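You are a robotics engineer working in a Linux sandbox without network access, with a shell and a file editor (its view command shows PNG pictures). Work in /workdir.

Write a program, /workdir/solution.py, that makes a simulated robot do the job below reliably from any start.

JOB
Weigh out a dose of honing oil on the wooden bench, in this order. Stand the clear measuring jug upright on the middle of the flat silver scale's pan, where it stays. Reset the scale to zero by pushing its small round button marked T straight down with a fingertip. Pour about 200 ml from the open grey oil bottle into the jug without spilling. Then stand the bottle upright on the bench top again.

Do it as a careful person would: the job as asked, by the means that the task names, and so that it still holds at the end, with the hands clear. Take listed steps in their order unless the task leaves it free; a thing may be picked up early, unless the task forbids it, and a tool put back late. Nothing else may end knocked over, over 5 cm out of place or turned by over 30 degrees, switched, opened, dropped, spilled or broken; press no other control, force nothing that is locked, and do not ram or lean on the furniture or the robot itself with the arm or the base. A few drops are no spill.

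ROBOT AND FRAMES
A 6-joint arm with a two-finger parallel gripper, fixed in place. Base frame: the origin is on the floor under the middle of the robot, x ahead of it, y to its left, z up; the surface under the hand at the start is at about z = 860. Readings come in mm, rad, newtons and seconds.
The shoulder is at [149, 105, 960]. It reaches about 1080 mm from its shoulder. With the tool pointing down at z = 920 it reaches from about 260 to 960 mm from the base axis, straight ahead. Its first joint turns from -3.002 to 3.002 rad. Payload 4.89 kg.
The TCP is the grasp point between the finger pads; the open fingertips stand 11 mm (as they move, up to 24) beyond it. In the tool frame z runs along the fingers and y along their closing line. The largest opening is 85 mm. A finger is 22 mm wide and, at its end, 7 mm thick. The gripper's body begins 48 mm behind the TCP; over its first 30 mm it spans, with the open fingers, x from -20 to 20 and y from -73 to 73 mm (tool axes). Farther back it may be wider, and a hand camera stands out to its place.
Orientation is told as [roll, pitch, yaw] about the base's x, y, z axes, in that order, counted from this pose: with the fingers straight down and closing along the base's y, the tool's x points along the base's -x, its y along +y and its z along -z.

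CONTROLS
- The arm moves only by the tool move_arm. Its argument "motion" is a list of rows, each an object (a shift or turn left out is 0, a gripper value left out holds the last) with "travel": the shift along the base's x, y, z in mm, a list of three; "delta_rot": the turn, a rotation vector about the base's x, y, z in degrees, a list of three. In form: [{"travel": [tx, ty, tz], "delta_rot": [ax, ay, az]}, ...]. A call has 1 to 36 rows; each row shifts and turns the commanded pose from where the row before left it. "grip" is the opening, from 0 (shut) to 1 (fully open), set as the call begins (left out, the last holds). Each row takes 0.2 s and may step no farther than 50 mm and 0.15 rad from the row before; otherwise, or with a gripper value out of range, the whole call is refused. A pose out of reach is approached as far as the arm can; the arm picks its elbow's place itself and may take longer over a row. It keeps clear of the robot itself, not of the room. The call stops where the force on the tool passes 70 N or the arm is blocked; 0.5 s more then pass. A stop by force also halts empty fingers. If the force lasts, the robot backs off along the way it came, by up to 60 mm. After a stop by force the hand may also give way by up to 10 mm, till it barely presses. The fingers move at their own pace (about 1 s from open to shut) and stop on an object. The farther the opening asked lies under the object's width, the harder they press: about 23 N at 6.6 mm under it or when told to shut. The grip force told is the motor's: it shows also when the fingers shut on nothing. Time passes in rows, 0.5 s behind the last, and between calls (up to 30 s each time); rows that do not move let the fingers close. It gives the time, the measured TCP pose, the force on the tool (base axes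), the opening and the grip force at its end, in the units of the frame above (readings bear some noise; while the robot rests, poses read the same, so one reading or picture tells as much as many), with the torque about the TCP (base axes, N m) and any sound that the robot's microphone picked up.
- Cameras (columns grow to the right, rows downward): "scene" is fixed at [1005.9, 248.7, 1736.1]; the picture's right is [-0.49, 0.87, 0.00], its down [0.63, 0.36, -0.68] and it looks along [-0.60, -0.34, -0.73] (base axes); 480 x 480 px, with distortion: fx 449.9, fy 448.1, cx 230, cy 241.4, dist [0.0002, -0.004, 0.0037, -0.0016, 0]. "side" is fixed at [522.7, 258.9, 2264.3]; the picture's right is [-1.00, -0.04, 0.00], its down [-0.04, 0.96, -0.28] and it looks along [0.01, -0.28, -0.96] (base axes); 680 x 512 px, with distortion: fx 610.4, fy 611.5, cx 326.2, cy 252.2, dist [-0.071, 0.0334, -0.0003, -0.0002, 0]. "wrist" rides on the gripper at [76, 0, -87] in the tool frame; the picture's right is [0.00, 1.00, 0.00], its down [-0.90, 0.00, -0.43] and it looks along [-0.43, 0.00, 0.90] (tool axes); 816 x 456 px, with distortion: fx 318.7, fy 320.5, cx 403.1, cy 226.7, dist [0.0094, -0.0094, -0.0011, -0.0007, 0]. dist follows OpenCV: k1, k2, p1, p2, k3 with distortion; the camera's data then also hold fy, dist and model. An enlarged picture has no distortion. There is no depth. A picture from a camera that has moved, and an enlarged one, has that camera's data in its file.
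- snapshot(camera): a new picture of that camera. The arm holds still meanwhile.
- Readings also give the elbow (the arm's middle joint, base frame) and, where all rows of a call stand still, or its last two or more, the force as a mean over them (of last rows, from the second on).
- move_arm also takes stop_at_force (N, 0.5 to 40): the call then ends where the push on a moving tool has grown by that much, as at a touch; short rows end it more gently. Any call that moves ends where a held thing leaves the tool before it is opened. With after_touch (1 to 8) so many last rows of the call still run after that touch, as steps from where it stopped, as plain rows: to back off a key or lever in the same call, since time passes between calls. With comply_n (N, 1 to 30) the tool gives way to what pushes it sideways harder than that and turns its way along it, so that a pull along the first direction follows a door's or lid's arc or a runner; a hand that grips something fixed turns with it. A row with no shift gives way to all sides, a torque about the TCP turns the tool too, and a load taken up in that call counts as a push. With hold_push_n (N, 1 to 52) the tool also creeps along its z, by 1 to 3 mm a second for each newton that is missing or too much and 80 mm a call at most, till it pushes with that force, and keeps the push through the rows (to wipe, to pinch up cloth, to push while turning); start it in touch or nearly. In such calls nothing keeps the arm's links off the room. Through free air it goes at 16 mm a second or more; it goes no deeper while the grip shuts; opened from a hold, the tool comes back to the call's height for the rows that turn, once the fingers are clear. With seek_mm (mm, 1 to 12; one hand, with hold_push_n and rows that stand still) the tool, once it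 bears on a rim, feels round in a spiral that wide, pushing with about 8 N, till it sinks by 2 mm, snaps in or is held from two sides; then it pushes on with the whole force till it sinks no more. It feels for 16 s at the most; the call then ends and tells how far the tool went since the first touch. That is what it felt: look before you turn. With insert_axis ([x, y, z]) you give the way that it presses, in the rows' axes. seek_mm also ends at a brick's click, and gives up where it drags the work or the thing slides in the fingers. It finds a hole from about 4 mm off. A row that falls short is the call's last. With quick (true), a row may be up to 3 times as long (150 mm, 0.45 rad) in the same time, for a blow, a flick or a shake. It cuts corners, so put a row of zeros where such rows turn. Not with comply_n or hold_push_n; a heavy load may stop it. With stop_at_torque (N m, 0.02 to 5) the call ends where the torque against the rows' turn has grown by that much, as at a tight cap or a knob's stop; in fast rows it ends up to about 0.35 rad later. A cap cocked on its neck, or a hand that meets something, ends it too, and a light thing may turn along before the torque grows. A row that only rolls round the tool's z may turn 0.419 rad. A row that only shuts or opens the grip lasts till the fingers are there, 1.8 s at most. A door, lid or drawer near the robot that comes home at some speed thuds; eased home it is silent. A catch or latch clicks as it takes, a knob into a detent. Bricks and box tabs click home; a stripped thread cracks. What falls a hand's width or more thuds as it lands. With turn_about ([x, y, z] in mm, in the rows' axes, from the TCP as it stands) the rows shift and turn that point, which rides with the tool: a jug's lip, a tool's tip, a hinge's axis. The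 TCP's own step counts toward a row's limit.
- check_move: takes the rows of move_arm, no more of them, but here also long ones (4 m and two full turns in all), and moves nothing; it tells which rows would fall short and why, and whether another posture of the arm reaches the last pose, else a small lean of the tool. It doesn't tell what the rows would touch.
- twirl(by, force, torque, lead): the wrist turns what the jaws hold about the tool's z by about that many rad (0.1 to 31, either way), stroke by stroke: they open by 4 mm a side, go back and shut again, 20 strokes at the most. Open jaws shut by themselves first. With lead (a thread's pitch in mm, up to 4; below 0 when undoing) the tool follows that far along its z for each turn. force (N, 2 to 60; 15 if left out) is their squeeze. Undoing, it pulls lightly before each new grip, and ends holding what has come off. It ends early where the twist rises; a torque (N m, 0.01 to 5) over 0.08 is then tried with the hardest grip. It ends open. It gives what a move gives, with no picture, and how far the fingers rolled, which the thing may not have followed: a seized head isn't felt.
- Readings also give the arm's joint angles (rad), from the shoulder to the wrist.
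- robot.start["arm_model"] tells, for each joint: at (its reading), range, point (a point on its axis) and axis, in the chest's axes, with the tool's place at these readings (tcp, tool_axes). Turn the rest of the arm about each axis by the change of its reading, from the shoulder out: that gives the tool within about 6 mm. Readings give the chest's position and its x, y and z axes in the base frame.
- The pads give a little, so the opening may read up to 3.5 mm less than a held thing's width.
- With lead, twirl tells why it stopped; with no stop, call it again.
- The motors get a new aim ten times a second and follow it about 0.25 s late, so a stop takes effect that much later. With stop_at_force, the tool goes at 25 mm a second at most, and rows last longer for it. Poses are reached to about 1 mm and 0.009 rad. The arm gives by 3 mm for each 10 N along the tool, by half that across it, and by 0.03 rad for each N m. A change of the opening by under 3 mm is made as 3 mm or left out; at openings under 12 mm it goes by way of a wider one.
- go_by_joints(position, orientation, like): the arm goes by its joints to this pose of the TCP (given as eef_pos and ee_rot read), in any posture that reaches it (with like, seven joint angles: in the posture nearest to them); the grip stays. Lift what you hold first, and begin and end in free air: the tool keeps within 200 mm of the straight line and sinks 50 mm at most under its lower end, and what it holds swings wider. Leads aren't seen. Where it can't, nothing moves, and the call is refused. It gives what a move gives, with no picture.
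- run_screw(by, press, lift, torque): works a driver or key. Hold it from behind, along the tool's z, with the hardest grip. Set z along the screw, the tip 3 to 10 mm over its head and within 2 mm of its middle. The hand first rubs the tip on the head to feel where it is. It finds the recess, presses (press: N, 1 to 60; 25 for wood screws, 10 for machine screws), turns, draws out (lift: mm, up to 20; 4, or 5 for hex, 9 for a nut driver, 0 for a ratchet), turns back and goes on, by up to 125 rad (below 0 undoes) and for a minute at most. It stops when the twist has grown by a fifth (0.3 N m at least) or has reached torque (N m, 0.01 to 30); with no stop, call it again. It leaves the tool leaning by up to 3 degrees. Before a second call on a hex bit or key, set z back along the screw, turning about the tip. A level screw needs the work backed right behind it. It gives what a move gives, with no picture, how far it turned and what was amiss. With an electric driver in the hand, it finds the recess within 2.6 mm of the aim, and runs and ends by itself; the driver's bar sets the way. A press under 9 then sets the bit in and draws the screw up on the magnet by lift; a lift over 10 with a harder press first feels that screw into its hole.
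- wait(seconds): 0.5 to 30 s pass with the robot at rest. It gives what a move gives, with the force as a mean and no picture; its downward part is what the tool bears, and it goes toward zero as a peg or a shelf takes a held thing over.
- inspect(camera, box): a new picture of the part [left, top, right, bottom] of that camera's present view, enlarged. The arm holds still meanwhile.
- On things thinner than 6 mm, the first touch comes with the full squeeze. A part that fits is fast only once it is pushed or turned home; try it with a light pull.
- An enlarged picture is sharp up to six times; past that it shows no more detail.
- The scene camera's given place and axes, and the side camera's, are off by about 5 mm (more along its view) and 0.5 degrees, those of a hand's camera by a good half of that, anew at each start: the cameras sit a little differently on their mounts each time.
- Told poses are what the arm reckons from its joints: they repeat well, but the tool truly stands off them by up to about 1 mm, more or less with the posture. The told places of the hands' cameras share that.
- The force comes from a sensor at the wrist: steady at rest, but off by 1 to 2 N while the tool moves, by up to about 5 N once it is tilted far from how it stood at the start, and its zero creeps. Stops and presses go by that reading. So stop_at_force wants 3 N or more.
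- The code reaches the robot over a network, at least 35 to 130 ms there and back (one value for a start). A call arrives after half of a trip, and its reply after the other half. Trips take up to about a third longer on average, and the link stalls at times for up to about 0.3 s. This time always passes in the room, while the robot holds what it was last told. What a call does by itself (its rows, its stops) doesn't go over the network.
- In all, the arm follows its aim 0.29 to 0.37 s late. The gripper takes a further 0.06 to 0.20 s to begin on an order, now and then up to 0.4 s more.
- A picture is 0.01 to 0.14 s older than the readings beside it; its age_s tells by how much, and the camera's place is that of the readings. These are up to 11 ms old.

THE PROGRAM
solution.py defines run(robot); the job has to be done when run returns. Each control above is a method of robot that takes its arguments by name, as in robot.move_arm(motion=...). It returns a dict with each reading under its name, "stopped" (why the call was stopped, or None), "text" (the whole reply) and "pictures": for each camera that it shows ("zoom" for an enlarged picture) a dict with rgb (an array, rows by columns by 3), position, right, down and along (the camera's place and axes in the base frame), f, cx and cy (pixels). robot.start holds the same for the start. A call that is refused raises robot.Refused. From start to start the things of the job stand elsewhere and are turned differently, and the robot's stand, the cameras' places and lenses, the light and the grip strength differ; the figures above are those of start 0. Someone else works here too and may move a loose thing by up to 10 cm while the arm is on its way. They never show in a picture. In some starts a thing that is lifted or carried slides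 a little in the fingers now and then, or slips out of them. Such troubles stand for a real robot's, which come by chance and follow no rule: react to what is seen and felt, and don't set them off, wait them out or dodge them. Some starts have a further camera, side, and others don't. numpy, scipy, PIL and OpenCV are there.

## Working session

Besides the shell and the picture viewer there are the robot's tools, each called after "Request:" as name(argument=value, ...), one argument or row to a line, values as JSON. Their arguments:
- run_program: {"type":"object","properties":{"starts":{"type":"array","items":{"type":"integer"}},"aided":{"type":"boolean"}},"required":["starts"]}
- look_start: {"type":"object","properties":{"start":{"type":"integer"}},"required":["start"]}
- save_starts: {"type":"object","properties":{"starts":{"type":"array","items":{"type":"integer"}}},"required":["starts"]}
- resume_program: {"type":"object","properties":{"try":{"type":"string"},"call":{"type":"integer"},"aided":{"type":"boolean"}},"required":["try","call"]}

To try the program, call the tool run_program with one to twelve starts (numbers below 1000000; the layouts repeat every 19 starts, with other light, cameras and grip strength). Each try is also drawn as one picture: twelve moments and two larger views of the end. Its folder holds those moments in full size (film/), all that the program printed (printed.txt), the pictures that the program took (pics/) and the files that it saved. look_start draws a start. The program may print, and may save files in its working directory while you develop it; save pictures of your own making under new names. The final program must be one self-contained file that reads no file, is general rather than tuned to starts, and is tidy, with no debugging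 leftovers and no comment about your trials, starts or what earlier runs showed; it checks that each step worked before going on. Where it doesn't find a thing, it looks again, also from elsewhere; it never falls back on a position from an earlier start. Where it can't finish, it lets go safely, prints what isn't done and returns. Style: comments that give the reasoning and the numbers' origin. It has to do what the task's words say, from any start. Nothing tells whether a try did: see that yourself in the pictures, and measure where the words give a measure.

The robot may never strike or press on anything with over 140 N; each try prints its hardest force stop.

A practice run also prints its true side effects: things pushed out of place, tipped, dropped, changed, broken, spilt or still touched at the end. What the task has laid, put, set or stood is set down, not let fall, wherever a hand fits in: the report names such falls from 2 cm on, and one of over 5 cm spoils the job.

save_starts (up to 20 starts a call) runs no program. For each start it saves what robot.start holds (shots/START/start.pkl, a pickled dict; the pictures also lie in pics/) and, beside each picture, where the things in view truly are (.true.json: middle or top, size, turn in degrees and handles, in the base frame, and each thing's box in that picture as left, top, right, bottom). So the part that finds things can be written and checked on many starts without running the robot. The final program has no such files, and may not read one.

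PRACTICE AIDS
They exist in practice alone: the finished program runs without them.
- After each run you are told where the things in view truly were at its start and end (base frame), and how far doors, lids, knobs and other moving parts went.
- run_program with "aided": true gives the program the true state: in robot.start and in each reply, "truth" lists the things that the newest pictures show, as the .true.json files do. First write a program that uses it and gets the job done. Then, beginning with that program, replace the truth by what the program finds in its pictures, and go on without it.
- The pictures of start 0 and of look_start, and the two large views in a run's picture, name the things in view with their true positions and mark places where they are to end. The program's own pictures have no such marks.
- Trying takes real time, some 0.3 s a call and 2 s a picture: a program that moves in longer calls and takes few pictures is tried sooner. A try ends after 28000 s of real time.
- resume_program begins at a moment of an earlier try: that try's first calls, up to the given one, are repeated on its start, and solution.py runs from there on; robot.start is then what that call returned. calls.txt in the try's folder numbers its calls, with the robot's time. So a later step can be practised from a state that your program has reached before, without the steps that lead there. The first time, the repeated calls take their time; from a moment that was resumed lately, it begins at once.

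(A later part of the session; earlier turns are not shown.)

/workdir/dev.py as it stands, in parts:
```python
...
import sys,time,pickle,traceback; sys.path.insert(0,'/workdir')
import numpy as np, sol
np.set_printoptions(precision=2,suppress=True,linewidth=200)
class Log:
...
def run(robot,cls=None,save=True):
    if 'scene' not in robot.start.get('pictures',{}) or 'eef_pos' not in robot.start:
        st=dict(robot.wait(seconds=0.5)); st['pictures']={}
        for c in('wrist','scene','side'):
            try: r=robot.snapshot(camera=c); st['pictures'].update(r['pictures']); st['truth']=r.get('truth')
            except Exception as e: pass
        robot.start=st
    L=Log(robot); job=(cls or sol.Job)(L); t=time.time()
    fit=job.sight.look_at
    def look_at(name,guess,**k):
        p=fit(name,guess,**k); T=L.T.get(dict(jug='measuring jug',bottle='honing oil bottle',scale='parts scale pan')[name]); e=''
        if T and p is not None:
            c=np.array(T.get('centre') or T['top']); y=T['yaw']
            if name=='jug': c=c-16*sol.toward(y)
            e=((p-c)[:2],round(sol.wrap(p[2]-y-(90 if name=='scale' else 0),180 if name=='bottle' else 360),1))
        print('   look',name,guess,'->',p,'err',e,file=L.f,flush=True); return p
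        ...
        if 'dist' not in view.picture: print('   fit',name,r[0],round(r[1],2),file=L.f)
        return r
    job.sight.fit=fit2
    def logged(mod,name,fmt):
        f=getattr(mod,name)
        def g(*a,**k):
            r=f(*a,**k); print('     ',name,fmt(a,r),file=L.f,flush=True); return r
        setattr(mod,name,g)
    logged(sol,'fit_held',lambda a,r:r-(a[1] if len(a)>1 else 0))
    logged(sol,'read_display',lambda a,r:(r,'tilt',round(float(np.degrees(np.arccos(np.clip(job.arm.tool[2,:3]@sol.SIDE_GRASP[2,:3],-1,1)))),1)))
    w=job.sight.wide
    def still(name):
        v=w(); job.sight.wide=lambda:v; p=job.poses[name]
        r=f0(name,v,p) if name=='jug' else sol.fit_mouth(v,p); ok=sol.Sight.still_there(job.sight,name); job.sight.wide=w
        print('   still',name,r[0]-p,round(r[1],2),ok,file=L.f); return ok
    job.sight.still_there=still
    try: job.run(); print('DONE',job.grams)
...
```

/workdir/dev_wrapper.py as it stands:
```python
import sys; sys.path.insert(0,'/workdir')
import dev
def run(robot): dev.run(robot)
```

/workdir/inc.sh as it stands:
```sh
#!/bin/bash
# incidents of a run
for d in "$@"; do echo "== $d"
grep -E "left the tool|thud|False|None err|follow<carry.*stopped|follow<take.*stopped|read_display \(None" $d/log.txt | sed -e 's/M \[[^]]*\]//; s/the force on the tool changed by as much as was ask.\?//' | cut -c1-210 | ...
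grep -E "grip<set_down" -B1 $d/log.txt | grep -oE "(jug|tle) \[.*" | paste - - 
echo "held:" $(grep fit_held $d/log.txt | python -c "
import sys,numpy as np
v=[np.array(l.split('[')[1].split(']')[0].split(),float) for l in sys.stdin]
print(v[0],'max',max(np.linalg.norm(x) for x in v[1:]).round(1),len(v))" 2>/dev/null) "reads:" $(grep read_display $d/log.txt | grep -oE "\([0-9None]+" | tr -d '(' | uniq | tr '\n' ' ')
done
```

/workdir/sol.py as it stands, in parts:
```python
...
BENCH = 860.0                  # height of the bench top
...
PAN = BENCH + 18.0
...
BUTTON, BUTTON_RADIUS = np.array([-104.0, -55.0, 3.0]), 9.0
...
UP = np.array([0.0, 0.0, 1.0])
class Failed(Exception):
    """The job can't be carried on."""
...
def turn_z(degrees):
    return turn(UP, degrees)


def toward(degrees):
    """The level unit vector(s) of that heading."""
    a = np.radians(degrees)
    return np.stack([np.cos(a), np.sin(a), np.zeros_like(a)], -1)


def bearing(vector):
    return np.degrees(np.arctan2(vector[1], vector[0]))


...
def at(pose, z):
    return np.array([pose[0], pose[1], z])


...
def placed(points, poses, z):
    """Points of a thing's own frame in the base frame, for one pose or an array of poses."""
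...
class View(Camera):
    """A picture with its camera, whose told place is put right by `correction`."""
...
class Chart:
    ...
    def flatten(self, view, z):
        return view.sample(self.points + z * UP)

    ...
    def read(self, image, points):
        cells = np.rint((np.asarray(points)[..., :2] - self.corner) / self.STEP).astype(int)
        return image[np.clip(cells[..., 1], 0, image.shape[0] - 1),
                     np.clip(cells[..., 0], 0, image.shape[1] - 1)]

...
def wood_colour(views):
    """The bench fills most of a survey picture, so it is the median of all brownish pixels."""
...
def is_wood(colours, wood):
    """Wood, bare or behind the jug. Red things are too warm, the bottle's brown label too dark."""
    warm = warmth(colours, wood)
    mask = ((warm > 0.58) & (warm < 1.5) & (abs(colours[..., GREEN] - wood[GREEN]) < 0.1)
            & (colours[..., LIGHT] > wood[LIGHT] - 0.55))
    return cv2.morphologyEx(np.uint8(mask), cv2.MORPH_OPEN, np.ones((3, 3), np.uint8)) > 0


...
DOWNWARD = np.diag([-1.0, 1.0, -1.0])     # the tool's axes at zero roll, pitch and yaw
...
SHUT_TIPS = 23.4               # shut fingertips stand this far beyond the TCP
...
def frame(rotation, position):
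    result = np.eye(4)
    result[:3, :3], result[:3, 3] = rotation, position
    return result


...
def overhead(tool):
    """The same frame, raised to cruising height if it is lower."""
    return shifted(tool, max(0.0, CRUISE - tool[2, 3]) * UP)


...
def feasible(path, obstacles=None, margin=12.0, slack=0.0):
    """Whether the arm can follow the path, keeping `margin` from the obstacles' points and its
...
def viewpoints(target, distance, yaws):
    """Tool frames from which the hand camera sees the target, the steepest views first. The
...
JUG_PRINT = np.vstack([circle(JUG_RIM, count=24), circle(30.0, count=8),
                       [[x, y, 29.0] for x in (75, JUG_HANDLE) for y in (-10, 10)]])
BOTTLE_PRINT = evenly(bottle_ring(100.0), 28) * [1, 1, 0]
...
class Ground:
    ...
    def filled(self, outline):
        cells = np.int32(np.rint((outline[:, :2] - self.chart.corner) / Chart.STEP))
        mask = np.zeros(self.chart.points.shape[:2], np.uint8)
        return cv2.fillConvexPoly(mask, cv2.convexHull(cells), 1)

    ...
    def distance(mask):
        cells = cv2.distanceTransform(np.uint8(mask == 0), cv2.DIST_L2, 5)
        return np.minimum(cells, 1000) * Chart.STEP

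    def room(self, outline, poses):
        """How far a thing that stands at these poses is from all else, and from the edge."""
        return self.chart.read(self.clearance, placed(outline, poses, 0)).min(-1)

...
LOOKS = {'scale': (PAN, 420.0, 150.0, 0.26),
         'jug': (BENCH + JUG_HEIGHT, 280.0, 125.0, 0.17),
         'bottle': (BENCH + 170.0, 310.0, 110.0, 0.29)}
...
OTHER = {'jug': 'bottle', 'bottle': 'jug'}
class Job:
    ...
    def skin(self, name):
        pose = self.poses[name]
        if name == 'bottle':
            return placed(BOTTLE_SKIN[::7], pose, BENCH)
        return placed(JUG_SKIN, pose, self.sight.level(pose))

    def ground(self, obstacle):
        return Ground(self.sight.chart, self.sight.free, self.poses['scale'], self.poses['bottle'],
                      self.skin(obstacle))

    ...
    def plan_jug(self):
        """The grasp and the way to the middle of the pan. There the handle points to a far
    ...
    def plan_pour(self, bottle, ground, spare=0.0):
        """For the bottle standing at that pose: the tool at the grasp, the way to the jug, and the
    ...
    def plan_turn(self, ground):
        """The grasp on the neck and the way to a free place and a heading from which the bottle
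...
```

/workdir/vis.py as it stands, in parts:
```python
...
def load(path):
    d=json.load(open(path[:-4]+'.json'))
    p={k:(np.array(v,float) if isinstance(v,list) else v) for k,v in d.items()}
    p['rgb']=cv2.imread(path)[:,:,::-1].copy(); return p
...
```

```bash
cd /workdir && cat > t28.py <<'EOF'
"""offline planning with jug / bottle moved by up to 100 mm"""
import pickle,glob,sys,time,numpy as np,sol
from sol import *
np.set_printoptions(precision=0,suppress=True,linewidth=200)
runs={int(r.split('start')[1]):r for r in sorted(glob.glob('runs/018_*')+glob.glob('runs/019_*')+glob.glob('runs/020_*'))}
class R:
    def __init__(s,k): s.start=pickle.load(open(f'shots/{k}/start.pkl','rb'))
def job_for(k):
    P=pickle.load(open(runs[k]+'/pics.pkl','rb')); j=Job(R(k)); s=j.sight
    W=[]; T=None
    for who,p,t,rd in P:
        if 'take' in who or 'still' in who: break
        if 'dist' in p: W.append(View(p)); T=t
    s.wood=wood_colour(W[:3])
    for v in W: s.free|=is_wood(s.chart.flatten(v,BENCH),s.wood)
    jug=T['measuring jug']; b=T['honing oil bottle']; sc=T['parts scale pan']
    s.poses['jug']=at(np.array(jug['centre'])-16*toward(jug['yaw']),jug['yaw']); s.poses['bottle']=at(b['centre'],b['yaw']%180); s.poses['scale']=at(sc['top'],sc['yaw']+90)
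    return j
rng=np.random.default_rng(int(sys.argv[1]))
for k in map(int,sys.argv[2:]):
    j=job_for(k); s=j.sight; P0={n:p.copy() for n,p in s.poses.items()}; free0=s.free.copy(); out=[]
    for name,outline in (('jug',JUG_PRINT),('bottle',BOTTLE_PRINT)):
        for i in range(8):
            s.poses.update(P0); s.free=free0.copy()
            if name=='bottle': s.poses['jug']=at(P0['scale'],-45)
            g=j.ground(OTHER[name])
            for _ in range(500):
                new=P0[name]+rng.uniform(40,100)*toward(rng.uniform(0,360))+rng.uniform(-180,180)*UP
                if g.room(outline,new)>6: break
            else: continue
            if name=='bottle':
                s.free|=g.distance(g.filled(placed(BOTTLE_PRINT,P0[name],0)))<14; new[2]%=180
            s.poses[name]=new; t=time.process_time()
            try:
                h,d,_,_=LOOKS[name]
                if next(viewpoints(at(new,h),d,(0,-40,40)),None) is None: raise Failed('no viewpoint')
                if name=='jug': j.plan_jug(); r='j'
                else:
                    g=j.ground('jug')
                    if any(j.plan_pour(new+f*UP,g) is not None for f in (0,180)): r='p'
                    else: j.plan_turn(g); r='t'
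                    sc=s.poses['scale']; top=placed(BUTTON,sc,PAN)+SHUT_TIPS*UP; obs=np.vstack([j.skin('jug'),j.skin('bottle')]); facing=bearing(at(sc,0)-top)
                    if not any(feasible([overhead(t_),t_],obs,margin=6.0) for t_ in (frame(turn_z(facing+y)@DOWNWARD,top-o*toward(facing)) for o in (1,5) for y in (0,-20,20,-40,40))): raise Failed('button')
                out.append(f'{r}{time.process_time()-t:.0f}')
            except Failed as e: out.append(f'\n   FAIL {name} {new} scale {P0["scale"]} bottle {s.poses["bottle"]} {str(e)[:30]} {time.process_time()-t:.0f}s\n')
    print(k,' '.join(out),flush=True)
EOF
export OMP_NUM_THREADS=1 OPENBLAS_NUM_THREADS=1; (timeout 560 python t28.py 1 0 1 2 3 4 5 6 7 8 > v/p1.txt 2>&1 &) ; timeout 560 python t28.py 2 9 10 11 12 13 14 15 16 17 18 > v/p2.txt 2>&1; sleep 5; cat v/p1.txt v/p2.txt
```

```text
0 j0 j0 j0 j0 j0 j0 j0 j0 t0 t0 t0 t0 t0 t0 t0 p0
1 t0 t0 t0 p0 p0 p0 t0 t0
2 p0 t0 p0 t0 t0 t0 t0 p0
3 t0 t0 t0 p0 t0 p0 t1 t0
4 p0 p0 t0 t0 t1 p0 t0 t0
5 p0 t0 t0 t0 p0 t0 t0 p0
6 p0 p0 p0 
   FAIL bottle [ 516. -163.  121.] scale [ 718. -143.    0.] bottle [ 516. -163.  121.] button 0s
 p0 p0 p0 t1
7 p0 t0 t0 p0 t0 t0 t0 t0
8 p0 t0 t0 p0 p0 t0 t1 t0
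9 
   FAIL bottle [ 463. -112.  124.] scale [ 661. -130.    0.] bottle [ 463. -112.  124.] button 0s
 t0 t1 p0 p0 p0 t0 t1
10 p0 p0 p0 p0 p0 p0 t0 t0
11 t0 t1 t0 t0 t1 t0 t1 t0
12 j0 j0 j0 j0 j0 j0 j0 j0 p0 t0 t0 p0 t0 p0 p0 t0
13 j0 j0 j0 j0 j0 j0 j0 j0 p1 p0 t0 t0 t0 t0 t0 t0
14 j0 j0 j0 j0 j0 j0 j0 j0 t0 t0 p1 t0 t0 t0 p0 t0
15 j0 j0 j0 j0 j0 j0 j0 j0 t1 p0 t1 p0 p0 p0 p0 t1
16 j0 j0 j0 j0 j0 j0 j0 j0 t1 p0 p0 p0 t0 p0 t0 p0
17 j0 j0 j0 j0 j0 j0 j0 j0 t1 t0 t1 t0 t0 p0 t0 t1
18 j0 j0 j0 j0 j0 j0 j0 j0 t1 p0 t0 t1 t1 p0 p0 t0
```

```bash
cd /workdir && python - <<'EOF'
s=open('t28.py').read()
s=s.replace("if 'take' in who or 'still' in who: break","if 'take' in who or 'still' in who or 'move' in who or len(W)>=7: break")
s=s.replace("for i in range(8):","for i in range(30 if name=='jug' else 6):")
open('t28.py','w').write(s)
EOF
export OMP_NUM_THREADS=1 OPENBLAS_NUM_THREADS=1; (timeout 560 python t28.py 3 0 1 2 3 4 5 6 7 8 > v/p1.txt 2>&1 &) ; timeout 560 python t28.py 4 9 10 11 12 13 14 15 16 17 18 > v/p2.txt 2>&1; sleep 10; cat v/p1.txt v/p2.txt | sed 's/j0 //g'
```

```text
0 t0 p0 t0 t0 p0 p0
1 t0 t0 t0 t0 t0 p0
2 p0 t0 t0 p0 p0 t0
3 p0 t0 t0 t0 t1 p0
4 t1 t1 p0 t0 t1 t0
5 p0 p0 p0 t0 p0 t1
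6 t0 p0 t0 p0 p0 p0
7 t0 t0 t0 t0 t0 t0
8 p0 t0 t0 t0 p0 t0
9 t0 t1 t0 p0 t1 t0
10 p0 t0 t0 t0 p0 p0
11 t0 p0 p0 t1 t0 t0
12 p0 p0 p0 t0 t0 p0
13 t0 t0 t0 t0 t0 t0
14 p0 p0 t0 t0 t0 t0
15 p0 p0 t1 p0 p0 p0
16 p0 t0 t0 t0 p0 p0
17 t0 t0 p0 p0 t1 t0
18 t0 t1 t0 t0 t0 t0
```

```bash
cd /workdir && cat v/p1.txt v/p2.txt | awk '{n=0; for(i=2;i<=NF;i++) if($i ~ /^j/) n++; printf "%s:%d ", $1,n}'; echo; for d in runs/019_* runs/020_* runs/018_*; do python - "$d" <<'EOF'
import pickle,sys,numpy as np,os
d=sys.argv[1]
if not os.path.exists(d+'/reads.pkl'): sys.exit()
R=pickle.load(open(d+'/reads.pkl','rb')); prev={}; out=[]
for i,(who,r,T) in enumerate(R):
    for n in ('measuring jug','honing oil bottle'):
        if n in T:
            c=np.array(T[n]['centre'])
            if n in prev and np.linalg.norm(c-prev[n][0])>8 and r['finger_force']<5 and R[i-1][1]['finger_force']<5 and 'set_down' not in who: out.append((n[-3:],i,who[:40],r['time_s'],(c-prev[n][0]).round().tolist(),T[n]['yaw']-prev[n][1]))
            prev[n]=c,T[n]['yaw']
print(d,out)
EOF
done
```

```text
0:30 1:30 2:30 3:30 4:30 5:30 6:30 7:30 8:30 9:30 10:30 11:30 12:30 13:30 14:30 15:30 16:30 17:30 18:30 
runs/019_start10 []
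runs/019_start11 []
runs/019_start12 []
runs/019_start5 []
runs/019_start6 []
runs/019_start7 []
runs/019_start8 [('jug', 7, 'follow<travel<reach<move<place_jug', 33.9, [-56.0, 25.0, 0.0], -3.0), ('jug', 8, 'follow<travel<look_at<locate<place_jug', 37.8, [-29.0, 13.0, 0.0], -1.0)]
runs/019_start9 []
runs/020_start0 []
runs/020_start12 []
runs/020_start13 [('jug', 7, 'follow<travel<take<move<place_jug', 33.7, [19.0, -51.0, 0.0], -1.0)]
runs/020_start14 [('jug', 7, 'follow<travel<take<move<place_jug', 34.0, [-22.0, -56.0, 0.0], 0.0), ('jug', 8, 'follow<travel<look_at<locate<place_jug', 38.8, [-14.0, -37.0, 0.0], 0.0)]
runs/020_start15 []
runs/020_start16 [('jug', 7, 'follow<travel<take<move<place_jug', 33.7, [5.0, 60.0, 0.0], 1.0), ('jug', 8, 'follow<travel<look_at<locate<place_jug', 36.8, [3.0, 26.0, 0.0], 0.0)]
runs/020_start17 []
runs/020_start18 []
runs/018_start1 []
runs/018_start2 [('jug', 7, 'follow<travel<reach<move<place_jug', 36.9, [-38.0, -35.0, 0.0], -1.0), ('jug', 8, 'follow<travel<look_at<locate<place_jug', 43.5, [-32.0, -30.0, 0.0], 0.0)]
runs/018_start3 []
runs/018_start4 []
```

```bash
cd /workdir && python - <<'EOF'
s=open('dev.py').read()
s=s.replace("import numpy as np, sol\n","""import numpy as np, sol, os, json
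START=int(os.getcwd().split('start')[-1]) if 'start' in os.getcwd() else -1
FAULT=json.load(open('/workdir/faults.json')).get(str(START),[])
class Faulty:
    def __init__(s,r): s.r=r; s.start=r.start; s.Refused=r.Refused; s.done=False
    def __getattr__(s,n): return getattr(s.r,n)
    def move_arm(s,**k):
        who='<'.join(x.name for x in traceback.extract_stack()[::-1] if x.filename.endswith('sol.py'))
        if FAULT and not s.done and FAULT[0]=='slip' and FAULT[1] in who and 'stop_at_force' in k:
            s.done=True; rows=k['motion']; n=max(1,int(FAULT[2]*len(rows)))
            r=s.r.move_arm(**dict(k,motion=rows[:n]))
            s.r.move_arm(motion=[{}],grip=FAULT[3]); r=s.r.move_arm(motion=[{}],grip=0.0)
            print('fault at',r['eef_pos'],n,len(rows))
            return s.r.move_arm(**dict(k,motion=rows[n:])) if rows[n:] else r
        return s.r.move_arm(**k)
""")
s=s.replace("    L=Log(robot);","    L=Log(Faulty(robot));")
s=s.replace("    logged(sol,'fit_held'","""    if FAULT and FAULT[0]=='partial':
        fh=sol.fit_held; st={}
        def fake(v,usual=None):
            r=fh(v,usual)
            if usual is not None and job.grams>=FAULT[1] and not st: st[1]=1; return r+20
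            return r
        sol.fit_held=fake
    logged(sol,'fit_held'""")
open('dev.py','w').write(s)
import json
json.dump({'190':['slip','carry<move<place_jug',0.3,0.2],'191':['slip','carry<move<place_jug',0.55,0.2],'192':['slip','carry<move<place_jug',0.7,0.2],'193':['slip','carry<move<place_jug',0.85,0.2],
'194':['partial',70],'195':['partial',135],'196':['slip','carry<pour_once',0.5,0.78],'197':['slip','carry<move<pour_oil',0.6,0.55]},open('faults.json','w'))
EOF
cp solution.py final_v1.py; cp dev_wrapper.py solution.py
```

```text
(no output)
```

Request:
run_program(
  starts=[190,191,192,193,194,195,196,197],
  aided=true,
)

```text
start 190: the program ran to its end; ended at 198 s after 159 calls; force stops 0; side effects: none; picture: runs/022_start190/film.png
truly, at the start (base frame, mm): measuring jug middle [502.0, -449.0, 932.0], turned 89.0 degrees; parts scale pan top [718.0, -206.0, 878.0], turned -90.0 degrees; parts scale tare button middle [614.0, -261.0, 879.0], slid to -0.0 (shut 0.0, open 2.0); honing oil bottle middle [600.0, 195.0, 971.0], turned -109.0 degrees; checking bench top top [790.0, -180.0, 860.0], turned 90.0 degrees
truly, at the end (base frame, mm): measuring jug middle [727.0, -215.0, 950.0], turned -44.0 degrees; parts scale pan top [718.0, -206.0, 878.0], turned -90.0 degrees; parts scale tare button middle [614.0, -260.0, 879.0], slid to -0.0 (shut 0.0, open 2.0); honing oil bottle middle [519.0, -149.0, 971.0], turned -125.0 degrees; checking bench top top [790.0, -180.0, 860.0], turned 90.0 degrees; gauge plunger middle [953.0, -180.0, 1056.0], slid to -0.0 (shut 0.0, open 28.0); parts scale middle [700.0, -206.0, 869.0], turned -90.0 degrees; honed gear blank middle [741.0, 29.0, 884.0], turned 110.0 degrees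; honed gear blank middle [839.0, 29.0, 884.0], turned -20.0 degrees
truly, parts that move: parts scale tare button slides from 0 (shut) to 2 (open) mm: -0 at the start, -0 to -0 on the way, -0 at the end; gauge plunger slides from 0 (shut) to 28 (open) mm: -0 at the start, -0 to -0 on the way, -0 at the end; top bench drawer slides from 0 (shut) to 420 (open) mm: 0 at the start, 0 to 0 on the way, 0 at the end; demagnetiser switch turns from 0 (shut) to 90 (open) degrees: 0 at the start, 0 to 0 on the way, 0 at the end
fault at [595.2, -437.7, 996.6] 10 36
DONE 182
robot time 197.9 calls 156 real 785 cpu 10 offset [-0.58 -0.26  0.  ]
{'move_arm': (74, 588), 'snapshot': (44, 87), 'inspect': (38, 102)}

start 191: the program ran to its end; ended at 187 s after 155 calls; force stops 0; side effects: none; picture: runs/022_start191/film.png
truly, at the start (base frame, mm): measuring jug middle [449.0, -145.0, 932.0], turned 98.0 degrees; parts scale pan top [704.0, -80.0, 878.0], turned -90.0 degrees; parts scale tare button middle [600.0, -135.0, 879.0], slid to -0.0 (shut 0.0, open 2.0); honing oil bottle middle [594.0, 124.0, 971.0], turned -79.0 degrees; checking bench top top [740.0, -80.0, 860.0], turned 90.0 degrees
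truly, at the end (base frame, mm): measuring jug middle [717.0, -85.0, 950.0], turned -30.0 degrees; parts scale pan top [704.0, -80.0, 878.0], turned -90.0 degrees; parts scale tare button middle [600.0, -135.0, 879.0], slid to -0.0 (shut 0.0, open 2.0); honing oil bottle middle [506.0, -23.0, 971.0], turned -125.0 degrees; checking bench top top [740.0, -80.0, 860.0], turned 90.0 degrees; gauge plunger middle [903.0, -80.0, 1056.0], slid to -0.0 (shut 0.0, open 28.0); parts scale middle [686.0, -80.0, 869.0], turned -90.0 degrees; honed gear blank middle [727.0, 155.0, 884.0], turned 110.0 degrees; honed gear blank middle [825.0, 155.0, 884.0], turned -20.0 degrees
truly, parts that move: parts scale tare button slides from 0 (shut) to 2 (open) mm: -0 at the start, -0 to 0.2 on the way, -0 at the end; gauge plunger slides from 0 (shut) to 28 (open) mm: -0 at the start, -0 to -0 on the way, -0 at the end; demagnetiser switch turns from 0 (shut) to 90 (open) degrees: 0 at the start, 0 to 0 on the way, 0 at the end
fault at [506.7, -163.3, 999.1] 19 36
DONE 185
robot time 186.3 calls 152 real 794 cpu 9 offset [-1.9  -0.18  1.5 ]
{'move_arm': (72, 565), 'snapshot': (43, 105), 'inspect': (37, 117)}

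start 192: the program ran to its end; ended at 219 s after 169 calls; force stops 0; side effects: none; picture: runs/022_start192/film.png
truly, at the start (base frame, mm): measuring jug middle [566.0, -470.0, 932.0], turned -150.0 degrees; parts scale pan top [718.0, -83.0, 878.0], turned -90.0 degrees; parts scale tare button middle [614.0, -138.0, 879.0], slid to -0.0 (shut 0.0, open 2.0); honing oil bottle middle [465.0, 197.0, 971.0], turned 138.0 degrees; checking bench top top [790.0, -130.0, 860.0], turned 90.0 degrees
truly, at the end (base frame, mm): measuring jug middle [727.0, -95.0, 950.0], turned -47.0 degrees; parts scale pan top [718.0, -83.0, 878.0], turned -90.0 degrees; parts scale tare button middle [614.0, -138.0, 879.0], slid to -0.0 (shut 0.0, open 2.0); honing oil bottle middle [518.0, -27.0, 971.0], turned 56.0 degrees; checking bench top top [790.0, -130.0, 860.0], turned 90.0 degrees; gauge plunger middle [953.0, -130.0, 1056.0], slid to -0.0 (shut 0.0, open 28.0); parts scale middle [700.0, -83.0, 869.0], turned -90.0 degrees; honed gear blank middle [741.0, 152.0, 884.0], turned 110.0 degrees; honed gear blank middle [839.0, 152.0, 884.0], turned -20.0 degrees
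truly, parts that move: parts scale tare button slides from 0 (shut) to 2 (open) mm: -0 at the start, -0 to -0 on the way, -0 at the end; gauge plunger slides from 0 (shut) to 28 (open) mm: -0 at the start, -0 to -0 on the way, -0 at the end; top bench drawer slides from 0 (shut) to 420 (open) mm: 0 at the start, 0 to 0 on the way, 0 at the end; demagnetiser switch turns from 0 (shut) to 90 (open) degrees: 0 at the start, 0 to 0 on the way, 0 at the end
fault at [598.3, -207.9, 1015.4] 16 24
DONE 181
robot time 218.2 calls 166 real 833 cpu 10 offset [1.69 2.21 3.  ]
{'move_arm': (83, 613), 'snapshot': (45, 99), 'inspect': (38, 111)}

start 193: the program ran to its end; ended at 233 s after 171 calls; force stops 0; side effects: none; picture: runs/022_start193/film.png
truly, at the start (base frame, mm): measuring jug middle [529.0, -333.0, 932.0], turned 141.0 degrees; parts scale pan top [810.0, -130.0, 878.0], turned -90.0 degrees; parts scale tare button middle [706.0, -185.0, 879.0], slid to -0.0 (shut 0.0, open 2.0); honing oil bottle middle [679.0, 242.0, 971.0], turned -32.0 degrees; checking bench top top [840.0, -130.0, 860.0], turned 90.0 degrees
truly, at the end (base frame, mm): measuring jug middle [820.0, -140.0, 950.0], turned -43.0 degrees; parts scale pan top [810.0, -130.0, 878.0], turned -90.0 degrees; parts scale tare button middle [706.0, -185.0, 879.0], slid to -0.0 (shut 0.0, open 2.0); honing oil bottle middle [618.0, -65.0, 971.0], turned -125.0 degrees; checking bench top top [840.0, -130.0, 860.0], turned 90.0 degrees; gauge plunger middle [1003.0, -130.0, 1056.0], slid to -0.0 (shut 0.0, open 28.0); parts scale middle [792.0, -130.0, 869.0], turned -90.0 degrees; honed gear blank middle [833.0, 105.0, 884.0], turned 110.0 degrees; honed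 gear blank middle [931.0, 105.0, 884.0], turned -20.0 degrees
truly, parts that move: parts scale tare button slides from 0 (shut) to 2 (open) mm: -0 at the start, -0 to 0.9 on the way, -0 at the end; gauge plunger slides from 0 (shut) to 28 (open) mm: -0 at the start, -0 to -0 on the way, -0 at the end; top bench drawer slides from 0 (shut) to 420 (open) mm: 0 at the start, 0 to 0 on the way, 0 at the end; demagnetiser switch turns from 0 (shut) to 90 (open) degrees: 0 at the start, 0 to 0 on the way, 0 at the end
fault at [656.7, -189.9, 1014.8] 30 36
DONE 179
robot time 233.0 calls 168 real 866 cpu 10 offset [ 3.53 -0.01  1.5 ]
{'move_arm': (83, 605), 'snapshot': (46, 120), 'inspect': (39, 131)}

start 194: the program ran to its end; ended at 276 s after 246 calls; force stops 0; side effects: none; picture: runs/022_start194/film.png
truly, at the start (base frame, mm): measuring jug middle [509.0, -403.0, 932.0], turned 68.0 degrees; parts scale pan top [590.0, -180.0, 878.0], turned -90.0 degrees; parts scale tare button middle [486.0, -235.0, 879.0], slid to -0.0 (shut 0.0, open 2.0); honing oil bottle middle [391.0, 8.0, 971.0], turned -60.0 degrees; checking bench top top [740.0, -180.0, 860.0], turned 90.0 degrees
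truly, at the end (base frame, mm): measuring jug middle [602.0, -187.0, 950.0], turned -30.0 degrees; parts scale pan top [590.0, -180.0, 878.0], turned -90.0 degrees; parts scale tare button middle [486.0, -235.0, 879.0], slid to -0.0 (shut 0.0, open 2.0); honing oil bottle middle [389.0, 10.0, 971.0], turned -99.0 degrees; checking bench top top [740.0, -180.0, 860.0], turned 90.0 degrees; parts scale middle [572.0, -180.0, 869.0], turned -90.0 degrees; gauge plunger middle [903.0, -180.0, 1056.0], slid to -0.0 (shut 0.0, open 28.0); honed gear blank middle [613.0, 55.0, 884.0], turned 110.0 degrees; honed gear blank middle [711.0, 55.0, 884.0], turned -20.0 degrees
truly, parts that move: parts scale tare button slides from 0 (shut) to 2 (open) mm: -0 at the start, -0 to -0 on the way, -0 at the end; gauge plunger slides from 0 (shut) to 28 (open) mm: -0 at the start, -0 to -0 on the way, -0 at the end; demagnetiser switch turns from 0 (shut) to 90 (open) degrees: 0 at the start, 0 to 0 on the way, 0 at the end; top bench drawer slides from 0 (shut) to 420 (open) mm: 0 at the start, 0 to 0 on the way, 0 at the end
DONE 188
robot time 276.2 calls 246 real 940 cpu 13 offset [-4.64 -0.96  7.5 ]
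{'move_arm': (113, 661), 'snapshot': (72, 134), 'inspect': (61, 135)}

start 195: the program ran to its end; ended at 383 s after 411 calls; force stops 0; side effects: none; picture: runs/022_start195/film.png
truly, at the start (base frame, mm): measuring jug middle [547.0, -496.0, 932.0], turned 82.0 degrees; parts scale pan top [665.0, -130.0, 878.0], turned -90.0 degrees; parts scale tare button middle [561.0, -185.0, 879.0], slid to -0.0 (shut 0.0, open 2.0); honing oil bottle middle [496.0, 298.0, 971.0], turned -41.0 degrees; checking bench top top [790.0, -130.0, 860.0], turned 90.0 degrees
truly, at the end (base frame, mm): measuring jug middle [678.0, -138.0, 950.0], turned -31.0 degrees; parts scale pan top [665.0, -130.0, 878.0], turned -90.0 degrees; parts scale tare button middle [561.0, -185.0, 879.0], slid to -0.0 (shut 0.0, open 2.0); honing oil bottle middle [473.0, -66.0, 971.0], turned -124.0 degrees; checking bench top top [790.0, -130.0, 860.0], turned 90.0 degrees; gauge plunger middle [953.0, -130.0, 1056.0], slid to -0.0 (shut 0.0, open 28.0); parts scale middle [647.0, -130.0, 869.0], turned -90.0 degrees; honed gear blank middle [688.0, 105.0, 884.0], turned 110.0 degrees; honed gear blank middle [786.0, 105.0, 884.0], turned -20.0 degrees
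truly, parts that move: parts scale tare button slides from 0 (shut) to 2 (open) mm: -0 at the start, -0 to -0 on the way, -0 at the end; gauge plunger slides from 0 (shut) to 28 (open) mm: -0 at the start, -0 to -0 on the way, -0 at the end; demagnetiser switch turns from 0 (shut) to 90 (open) degrees: 0 at the start, 0 to 0 on the way, 0 at the end
DONE 185
robot time 383.2 calls 411 real 1292 cpu 19 offset [-4.69 -0.65  6.  ]
{'move_arm': (172, 886), 'snapshot': (127, 199), 'inspect': (112, 191)}

start 196: the program ran to its end; ended at 227 s after 181 calls; force stops 0; side effects: none; picture: runs/022_start196/film.png
truly, at the start (base frame, mm): measuring jug middle [473.0, -374.0, 932.0], turned -13.0 degrees; parts scale pan top [718.0, -143.0, 878.0], turned -90.0 degrees; parts scale tare button middle [614.0, -198.0, 879.0], slid to -0.0 (shut 0.0, open 2.0); honing oil bottle middle [491.0, -127.0, 971.0], turned 137.0 degrees; checking bench top top [790.0, -80.0, 860.0], turned 90.0 degrees
truly, at the end (base frame, mm): measuring jug middle [727.0, -153.0, 950.0], turned -46.0 degrees; parts scale pan top [718.0, -143.0, 878.0], turned -90.0 degrees; parts scale tare button middle [614.0, -198.0, 879.0], slid to -0.0 (shut 0.0, open 2.0); honing oil bottle middle [518.0, -88.0, 971.0], turned 56.0 degrees; checking bench top top [790.0, -80.0, 860.0], turned 90.0 degrees; gauge plunger middle [953.0, -80.0, 1056.0], slid to -0.0 (shut 0.0, open 28.0); parts scale middle [700.0, -143.0, 869.0], turned -90.0 degrees; honed gear blank middle [741.0, 92.0, 884.0], turned 110.0 degrees; honed gear blank middle [839.0, 92.0, 884.0], turned -20.0 degrees; green peg tray middle [790.0, -415.0, 893.0], turned -90.0 degrees
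truly, parts that move: parts scale tare button slides from 0 (shut) to 2 (open) mm: -0 at the start, -0 to -0 on the way, -0 at the end; gauge plunger slides from 0 (shut) to 28 (open) mm: -0 at the start, -0 to -0 on the way, -0 at the end; top bench drawer slides from 0 (shut) to 420 (open) mm: 0 at the start, 0 to 0 on the way, 0 at the end; demagnetiser switch turns from 0 (shut) to 90 (open) degrees: 0 at the start, 0 to 0 on the way, 0 at the end
fault at [493.6, -122.6, 986.4] 12 24
DONE 182
robot time 227.1 calls 178 real 836 cpu 10 offset [-2.43 -1.62  4.5 ]
{'move_arm': (86, 604), 'snapshot': (50, 107), 'inspect': (42, 116)}

start 197: the program ran to its end; ended at 160 s after 137 calls; force stops 0; side effects: none; picture: runs/022_start197/film.png
truly, at the start (base frame, mm): measuring jug middle [449.0, -417.0, 932.0], turned 80.0 degrees; parts scale pan top [791.0, -130.0, 878.0], turned -90.0 degrees; parts scale tare button middle [687.0, -185.0, 879.0], slid to -0.0 (shut 0.0, open 2.0); honing oil bottle middle [678.0, 87.0, 971.0], turned -109.0 degrees; checking bench top top [790.0, -130.0, 860.0], turned 90.0 degrees
truly, at the end (base frame, mm): measuring jug middle [801.0, -141.0, 950.0], turned -48.0 degrees; parts scale pan top [791.0, -130.0, 878.0], turned -90.0 degrees; parts scale tare button middle [687.0, -185.0, 879.0], slid to -0.0 (shut 0.0, open 2.0); honing oil bottle middle [591.0, -75.0, 971.0], turned -124.0 degrees; checking bench top top [790.0, -130.0, 860.0], turned 90.0 degrees; gauge plunger middle [953.0, -130.0, 1056.0], slid to -0.0 (shut 0.0, open 28.0); parts scale middle [773.0, -130.0, 869.0], turned -90.0 degrees; honed gear blank middle [814.0, 105.0, 884.0], turned 110.0 degrees; honed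 gear blank middle [912.0, 105.0, 884.0], turned -20.0 degrees
truly, parts that move: parts scale tare button slides from 0 (shut) to 2 (open) mm: -0 at the start, -0 to -0 on the way, -0 at the end; gauge plunger slides from 0 (shut) to 28 (open) mm: -0 at the start, -0 to -0 on the way, -0 at the end; top bench drawer slides from 0 (shut) to 420 (open) mm: 0 at the start, 0 to 0 on the way, 0 at the end; demagnetiser switch turns from 0 (shut) to 90 (open) degrees: 0 at the start, 0 to 0 on the way, 0 at the end
DONE 178
robot time 159.4 calls 137 real 706 cpu 9 offset [2.54 1.22 3.  ]
{'move_arm': (62, 518), 'snapshot': (40, 84), 'inspect': (35, 97)}
```

```bash
cd /workdir; ./inc.sh runs/022_* | cut -c1-330; grep read_display runs/022_start195/log.txt | sed 's/ *read_display //; s/, .tilt.,//' | tr '\n' ' '
```

```text
== runs/022_start190
  1 25 follow<carry<move<place_jug 36 t 51.2 [629.7, -388.2, 1015.0] F [0.1, 0.4, -1.6]  gap 5.1 22.8  stopped in row 16:   jug [-13.  52.  67.] tilt 3 foot 874.0
  1 67 follow<take<pour_once<pour_oil 18 t 126.3 [593.5, 180.3, 961.5] F [-1.7, 2.7, 2.6]  gap 84.7 0.0  stopped in row 18:   tle [15.  2. 14.] tilt 0 foot 860.0
jug [-13.  52.  67.] tilt 2 foot 858.0	jug [-11.  51.  69.] tilt 0 foot 860.0
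jug [-14.  53.  43.] tilt 0 foot 878.0	jug [-14.  53.  43.] tilt 0 foot 878.0
tle [15.  0. 15.] tilt 0 foot 862.0	tle [14.  1. 16.] tilt 0 foot 860.0
held: [1. 0. 1.] max 2.2 26 reads: 0 12 31 47 62 78 95 111 125 144 159 173 184 182
== runs/022_start191
  1 66 follow<take<pour_once<pour_oil 18 t 122.0 [574.3, 107.7, 962.8] F [1.2, -1.6, -1.0]  gap 84.8 0.1  stopped in row 18:   tle [14. -2. 13.] tilt 0 foot 860.0
jug [-14.  52.  66.] tilt 1 foot 877.0	jug [-14.  52.  67.] tilt 0 foot 878.0
tle [  1.   0. 112.] tilt 0 foot 860.0	tle [  1.  -1. 112.] tilt 0 foot 860.0
tle [14. -1. 14.] tilt 0 foot 860.0	tle [13. -1. 14.] tilt 0 foot 860.0
held: [0. 2. 2.] max 2.2 25 reads: 0 2 16 33 47 62 79 96 114 132 148 162 175 185
== runs/022_start192
  1 25 follow<carry<move<place_jug 24 t 56.9 [599.4, -207.0, 1015.6] F [0.8, 0.3, 0.3]  gap 5.2 17.8  stopped in row 1:    jug [-3. 53. 76.] tilt 12 foot 854.0
  1 80 follow<take<pour_once<pour_oil 18 t 154.2 [457.4, 183.4, 963.1] F [-1.1, -0.6, 3.1]  gap 85.3 0.0  stopped in row 18:   tle [13.  2. 13.] tilt 0 foot 860.0
jug [-3. 53. 75.] tilt 12 foot 849.0	jug [ 6. 52. 81.] tilt 0 foot 860.0
jug [-16.  51.  45.] tilt 0 foot 878.0	jug [-16.  51.  45.] tilt 0 foot 878.0
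tle [  1.  -0. 111.] tilt 0 foot 860.0	tle [  1.  -1. 112.] tilt 0 foot 860.0
tle [13.  1. 14.] tilt 1 foot 859.0	tle [13.  1. 17.] tilt 0 foot 860.0
held: [0. 4. 2.] max 2.2 25 reads: 0 7 26 41 57 72 88 106 126 140 155 170 181
== runs/022_start193
  1 25 follow<carry<move<place_jug 36 t 52.8 [686.3, -184.0, 1016.0] F [0.4, 0.3, 0.0]  gap 5.1 37.9 click stopped in row 6:    jug [ 10. -58.  68.] tilt 4 foot 872.0
  1 83 follow<take<pour_once<pour_oil 18 t 160.3 [659.8, 208.4, 961.2] F [1.5, 0.3, 0.9]  gap 85.1 0.1  stopped in row 18:   tle [16. -1. 14.] tilt 0 foot 860.0
jug [ 10. -59.  67.] tilt 5 foot 872.0	jug [  3. -61.  71.] tilt 0 foot 878.0
jug [-14.  53.  43.] tilt 1 foot 877.0	jug [-14.  53.  44.] tilt 0 foot 878.0
tle [ -1.   0. 111.] tilt 1 foot 860.0	tle [ -0.   3. 112.] tilt 0 foot 860.0
tle [11.  0. 17.] tilt 5 foot 859.0	tle [11.  2. 28.] tilt 0 foot 860.0
held: [2. 4. 2.] max 2.3 25 reads: 0 2 12 27 43 58 75 92 111 130 146 163 178 179
== runs/022_start194
  1    still jug [-16.5   0.  104. ] 0.08 False
  1 74 follow<take<pour_once<pour_oil 18 t 127.9 [387.3, -8.4, 961.4] F [0.7, 2.3, -1.1]  gap 85.2 0.0  stopped in row 18:   tle [15. -0. 13.] tilt 0 foot 860.0
  1       read_display (None, 'tilt', 54.7)
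  1 158 follow<take<pour_once<pour_oil 18 t 208.0 [388.3, -6.2, 960.6] F [1.3, 1.4, -0.7]  gap 85.2 0.0  stopped in row 18:   tle [16. -1. 13.] tilt 0 foot 860.0
jug [-15.  52.  44.] tilt 0 foot 878.0	jug [-15.  52.  45.] tilt 0 foot 878.0
tle [  1.  -0. 112.] tilt 0 foot 860.0	tle [  1.   1. 112.] tilt 0 foot 860.0
tle [16. -0. 13.] tilt 0 foot 860.0	tle [15.  1. 14.] tilt 0 foot 860.0
tle [17.  0. 12.] tilt 0 foot 860.0	tle [16. -1. 12.] tilt 0 foot 860.0
held: [ 2. 0. -6.] max 36.4 44 reads: 0 None 0 2 14 28 43 58 73 96 5 6 96 98 107 120 137 156 172 182 188
== runs/022_start195
  1 53 follow<take<pour_once<pour_oil 18 t 97.4 [509.0, 287.9, 962.3] F [-0.2, 1.1, 2.4]  gap 85.2 0.0  stopped in row 18:   tle [14. -0. 14.] tilt 0 foot 860.0
  1 57 follow<carry<pour_once<pour_oil 24 t 114.9 [465.8, -24.4, 985.6] F [1.5, -5.0, -9.4]  gap 57.1 25.3  stopped in row 21:   tle [15. -0. 14.] tilt 0 foot 883.0
  1 83 follow<take<pour_once<pour_oil 18 t 146.2 [466.3, -22.4, 962.7] F [1.0, -4.5, 0.4]  gap 85.2 0.0  stopped in row 18:   tle [14. -0. 15.] tilt 0 foot 860.0
  1 180 follow<take<pour_once<pour_oil 18 t 224.1 [460.0, -87.7, 962.1] F [0.9, -5.9, -0.3]  gap 85.2 0.0  stopped in row 18:   tle [15. -1. 14.] tilt 0 foot 860.0
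  1 247 follow<take<pour_once<pour_oil 18 t 292.4 [466.5, -76.1, 961.7] F [1.1, -5.6, -0.7]  gap 85.2 0.0  stopped in row 18:   tle [15.  0. 15.] tilt 0 foot 860.0
  1       read_display (None, 'tilt', 54.7)
  1       read_display (None, 'tilt', 57.3)
jug [-14.  52.  43.] tilt 0 foot 878.0	jug [-15.  52.  43.] tilt 0 foot 878.0
tle [15. -0. 14.] tilt 0 foot 860.0	tle [14. -0. 14.] tilt 0 foot 860.0
tle [15. -0. 15.] tilt 0 foot 862.0	tle [12.  0. 16.] tilt 0 foot 860.0
tle [13. -0. 17.] tilt 7 foot 858.0	tle [13.  1. 31.] tilt 0 foot 860.0
tle [15. -0. 14.] tilt 5 foot 858.0	tle [15. -1. 26.] tilt 0 foot 860.0
held: [ 2. 2. -4.] max 35.3 90 reads: 0 9 28 46 61 76 92 107 125 141 162 None 162 163 165 171 179 185
== runs/022_start196
  1 66 follow<take<pour_once<pour_oil 18 t 123.7 [481.5, -140.2, 961.5] F [0.4, -1.3, 0.9]  gap 84.8 0.0  stopped in row 18:   tle [15.  1. 13.] tilt 0 foot 860.0
  1 70 follow<carry<pour_once<pour_oil 24 t 135.4 [495.4, -120.4, 986.4] F [2.2, 0.4, 0.6]  gap 57.6 32.3  stopped in row 4:    tle [-7. -0. 23.] tilt 0 foot 860.0
  1 95 follow<take<pour_once<pour_oil 18 t 165.1 [496.0, -117.4, 961.4] F [0.9, -0.2, 0.7]  gap 85.2 0.1  stopped in row 18:   tle [16.  2. 14.] tilt 0 foot 860.0
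jug [-14.  52.  44.] tilt 1 foot 878.0	jug [-14.  52.  45.] tilt 0 foot 878.0
tle [ -1.  -1. 111.] tilt 0 foot 860.0	tle [ -1.  -1. 112.] tilt 0 foot 860.0
tle [-8. -0. 23.] tilt 0 foot 860.0	tle [-8. -0. 23.] tilt 0 foot 860.0
tle [16.  0. 14.] tilt 0 foot 860.0	tle [15.  2. 15.] tilt 0 foot 860.0
held: [ 1.5 0. -3. ] max 2.5 25 reads: 0 14 35 52 68 85 100 115 134 151 165 178 182
== runs/022_start197
  1 54 follow<take<pour_once<pour_oil 18 t 98.0 [670.8, 75.5, 961.2] F [0.5, 0.3, -3.0]  gap 84.9 0.0  stopped in row 18:   tle [15.  3. 13.] tilt 0 foot 860.0
jug [-14.  51.  44.] tilt 1 foot 878.0	jug [-15.  52.  45.] tilt 0 foot 878.0
tle [16. -0. 13.] tilt 0 foot 860.0	tle [15.  0. 14.] tilt 0 foot 860.0
held: [-0.5 2. 0. ] max 2.1 24 reads: 0 15 35 51 66 82 98 115 130 145 163 177 178
(0 60.8) (0 60.5) (0 54.9) (0 56.7) (0 59.2) (0 60.9) (0 63.1) (0 65.1) (0 66.8) (0 68.8) (0 71.2) (0 73.2) (0 74.8) (0 76.9) (9 78.9) (28 79.8) (46 80.8) (61 80.8) (76 81.8) (92 82.4) (107 83.3) (125 83.7) (141 84.3) (162 60.5) (162 55.1) (162 55.7) (162 56.2) (162 56.7) (162 57.3) (162 58.1) (162 58.6) (162 59.0) (162 59.8) (162 60.5) (162 61.0) (162 60.4) (None 54.7) (None 57.3) (162 58.9) (162 59.9) (162 60.1) (162 60.6) (162 61.6) (162 61.9) (162 62.7) (162 63.2) (162 63.8) (162 64.4) (162 65.0) (162 65.6) (162 66.3) (162 66.6) (162 67.6) (162 67.8) (162 68.7) (162 69.2) (162 69.8) (162 70.3) (162 70.8) (162 71.8) (162 72.3) (162 72.8) (162 73.7) (162 73.9) (162 74.2) (162 75.5) (162 75.6) (162 76.5) (162 76.8) (162 77.7) (162 78.2) (162 78.9) (162 79.3) (162 80.1) (162 80.6) (162 81.2) (162 81.7) (162 82.6) (162 82.8) (162 83.8) (162 84.3) (163 84.5) (165 85.4) (171 85.9) (179 85.9) (185 60.6) 
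```

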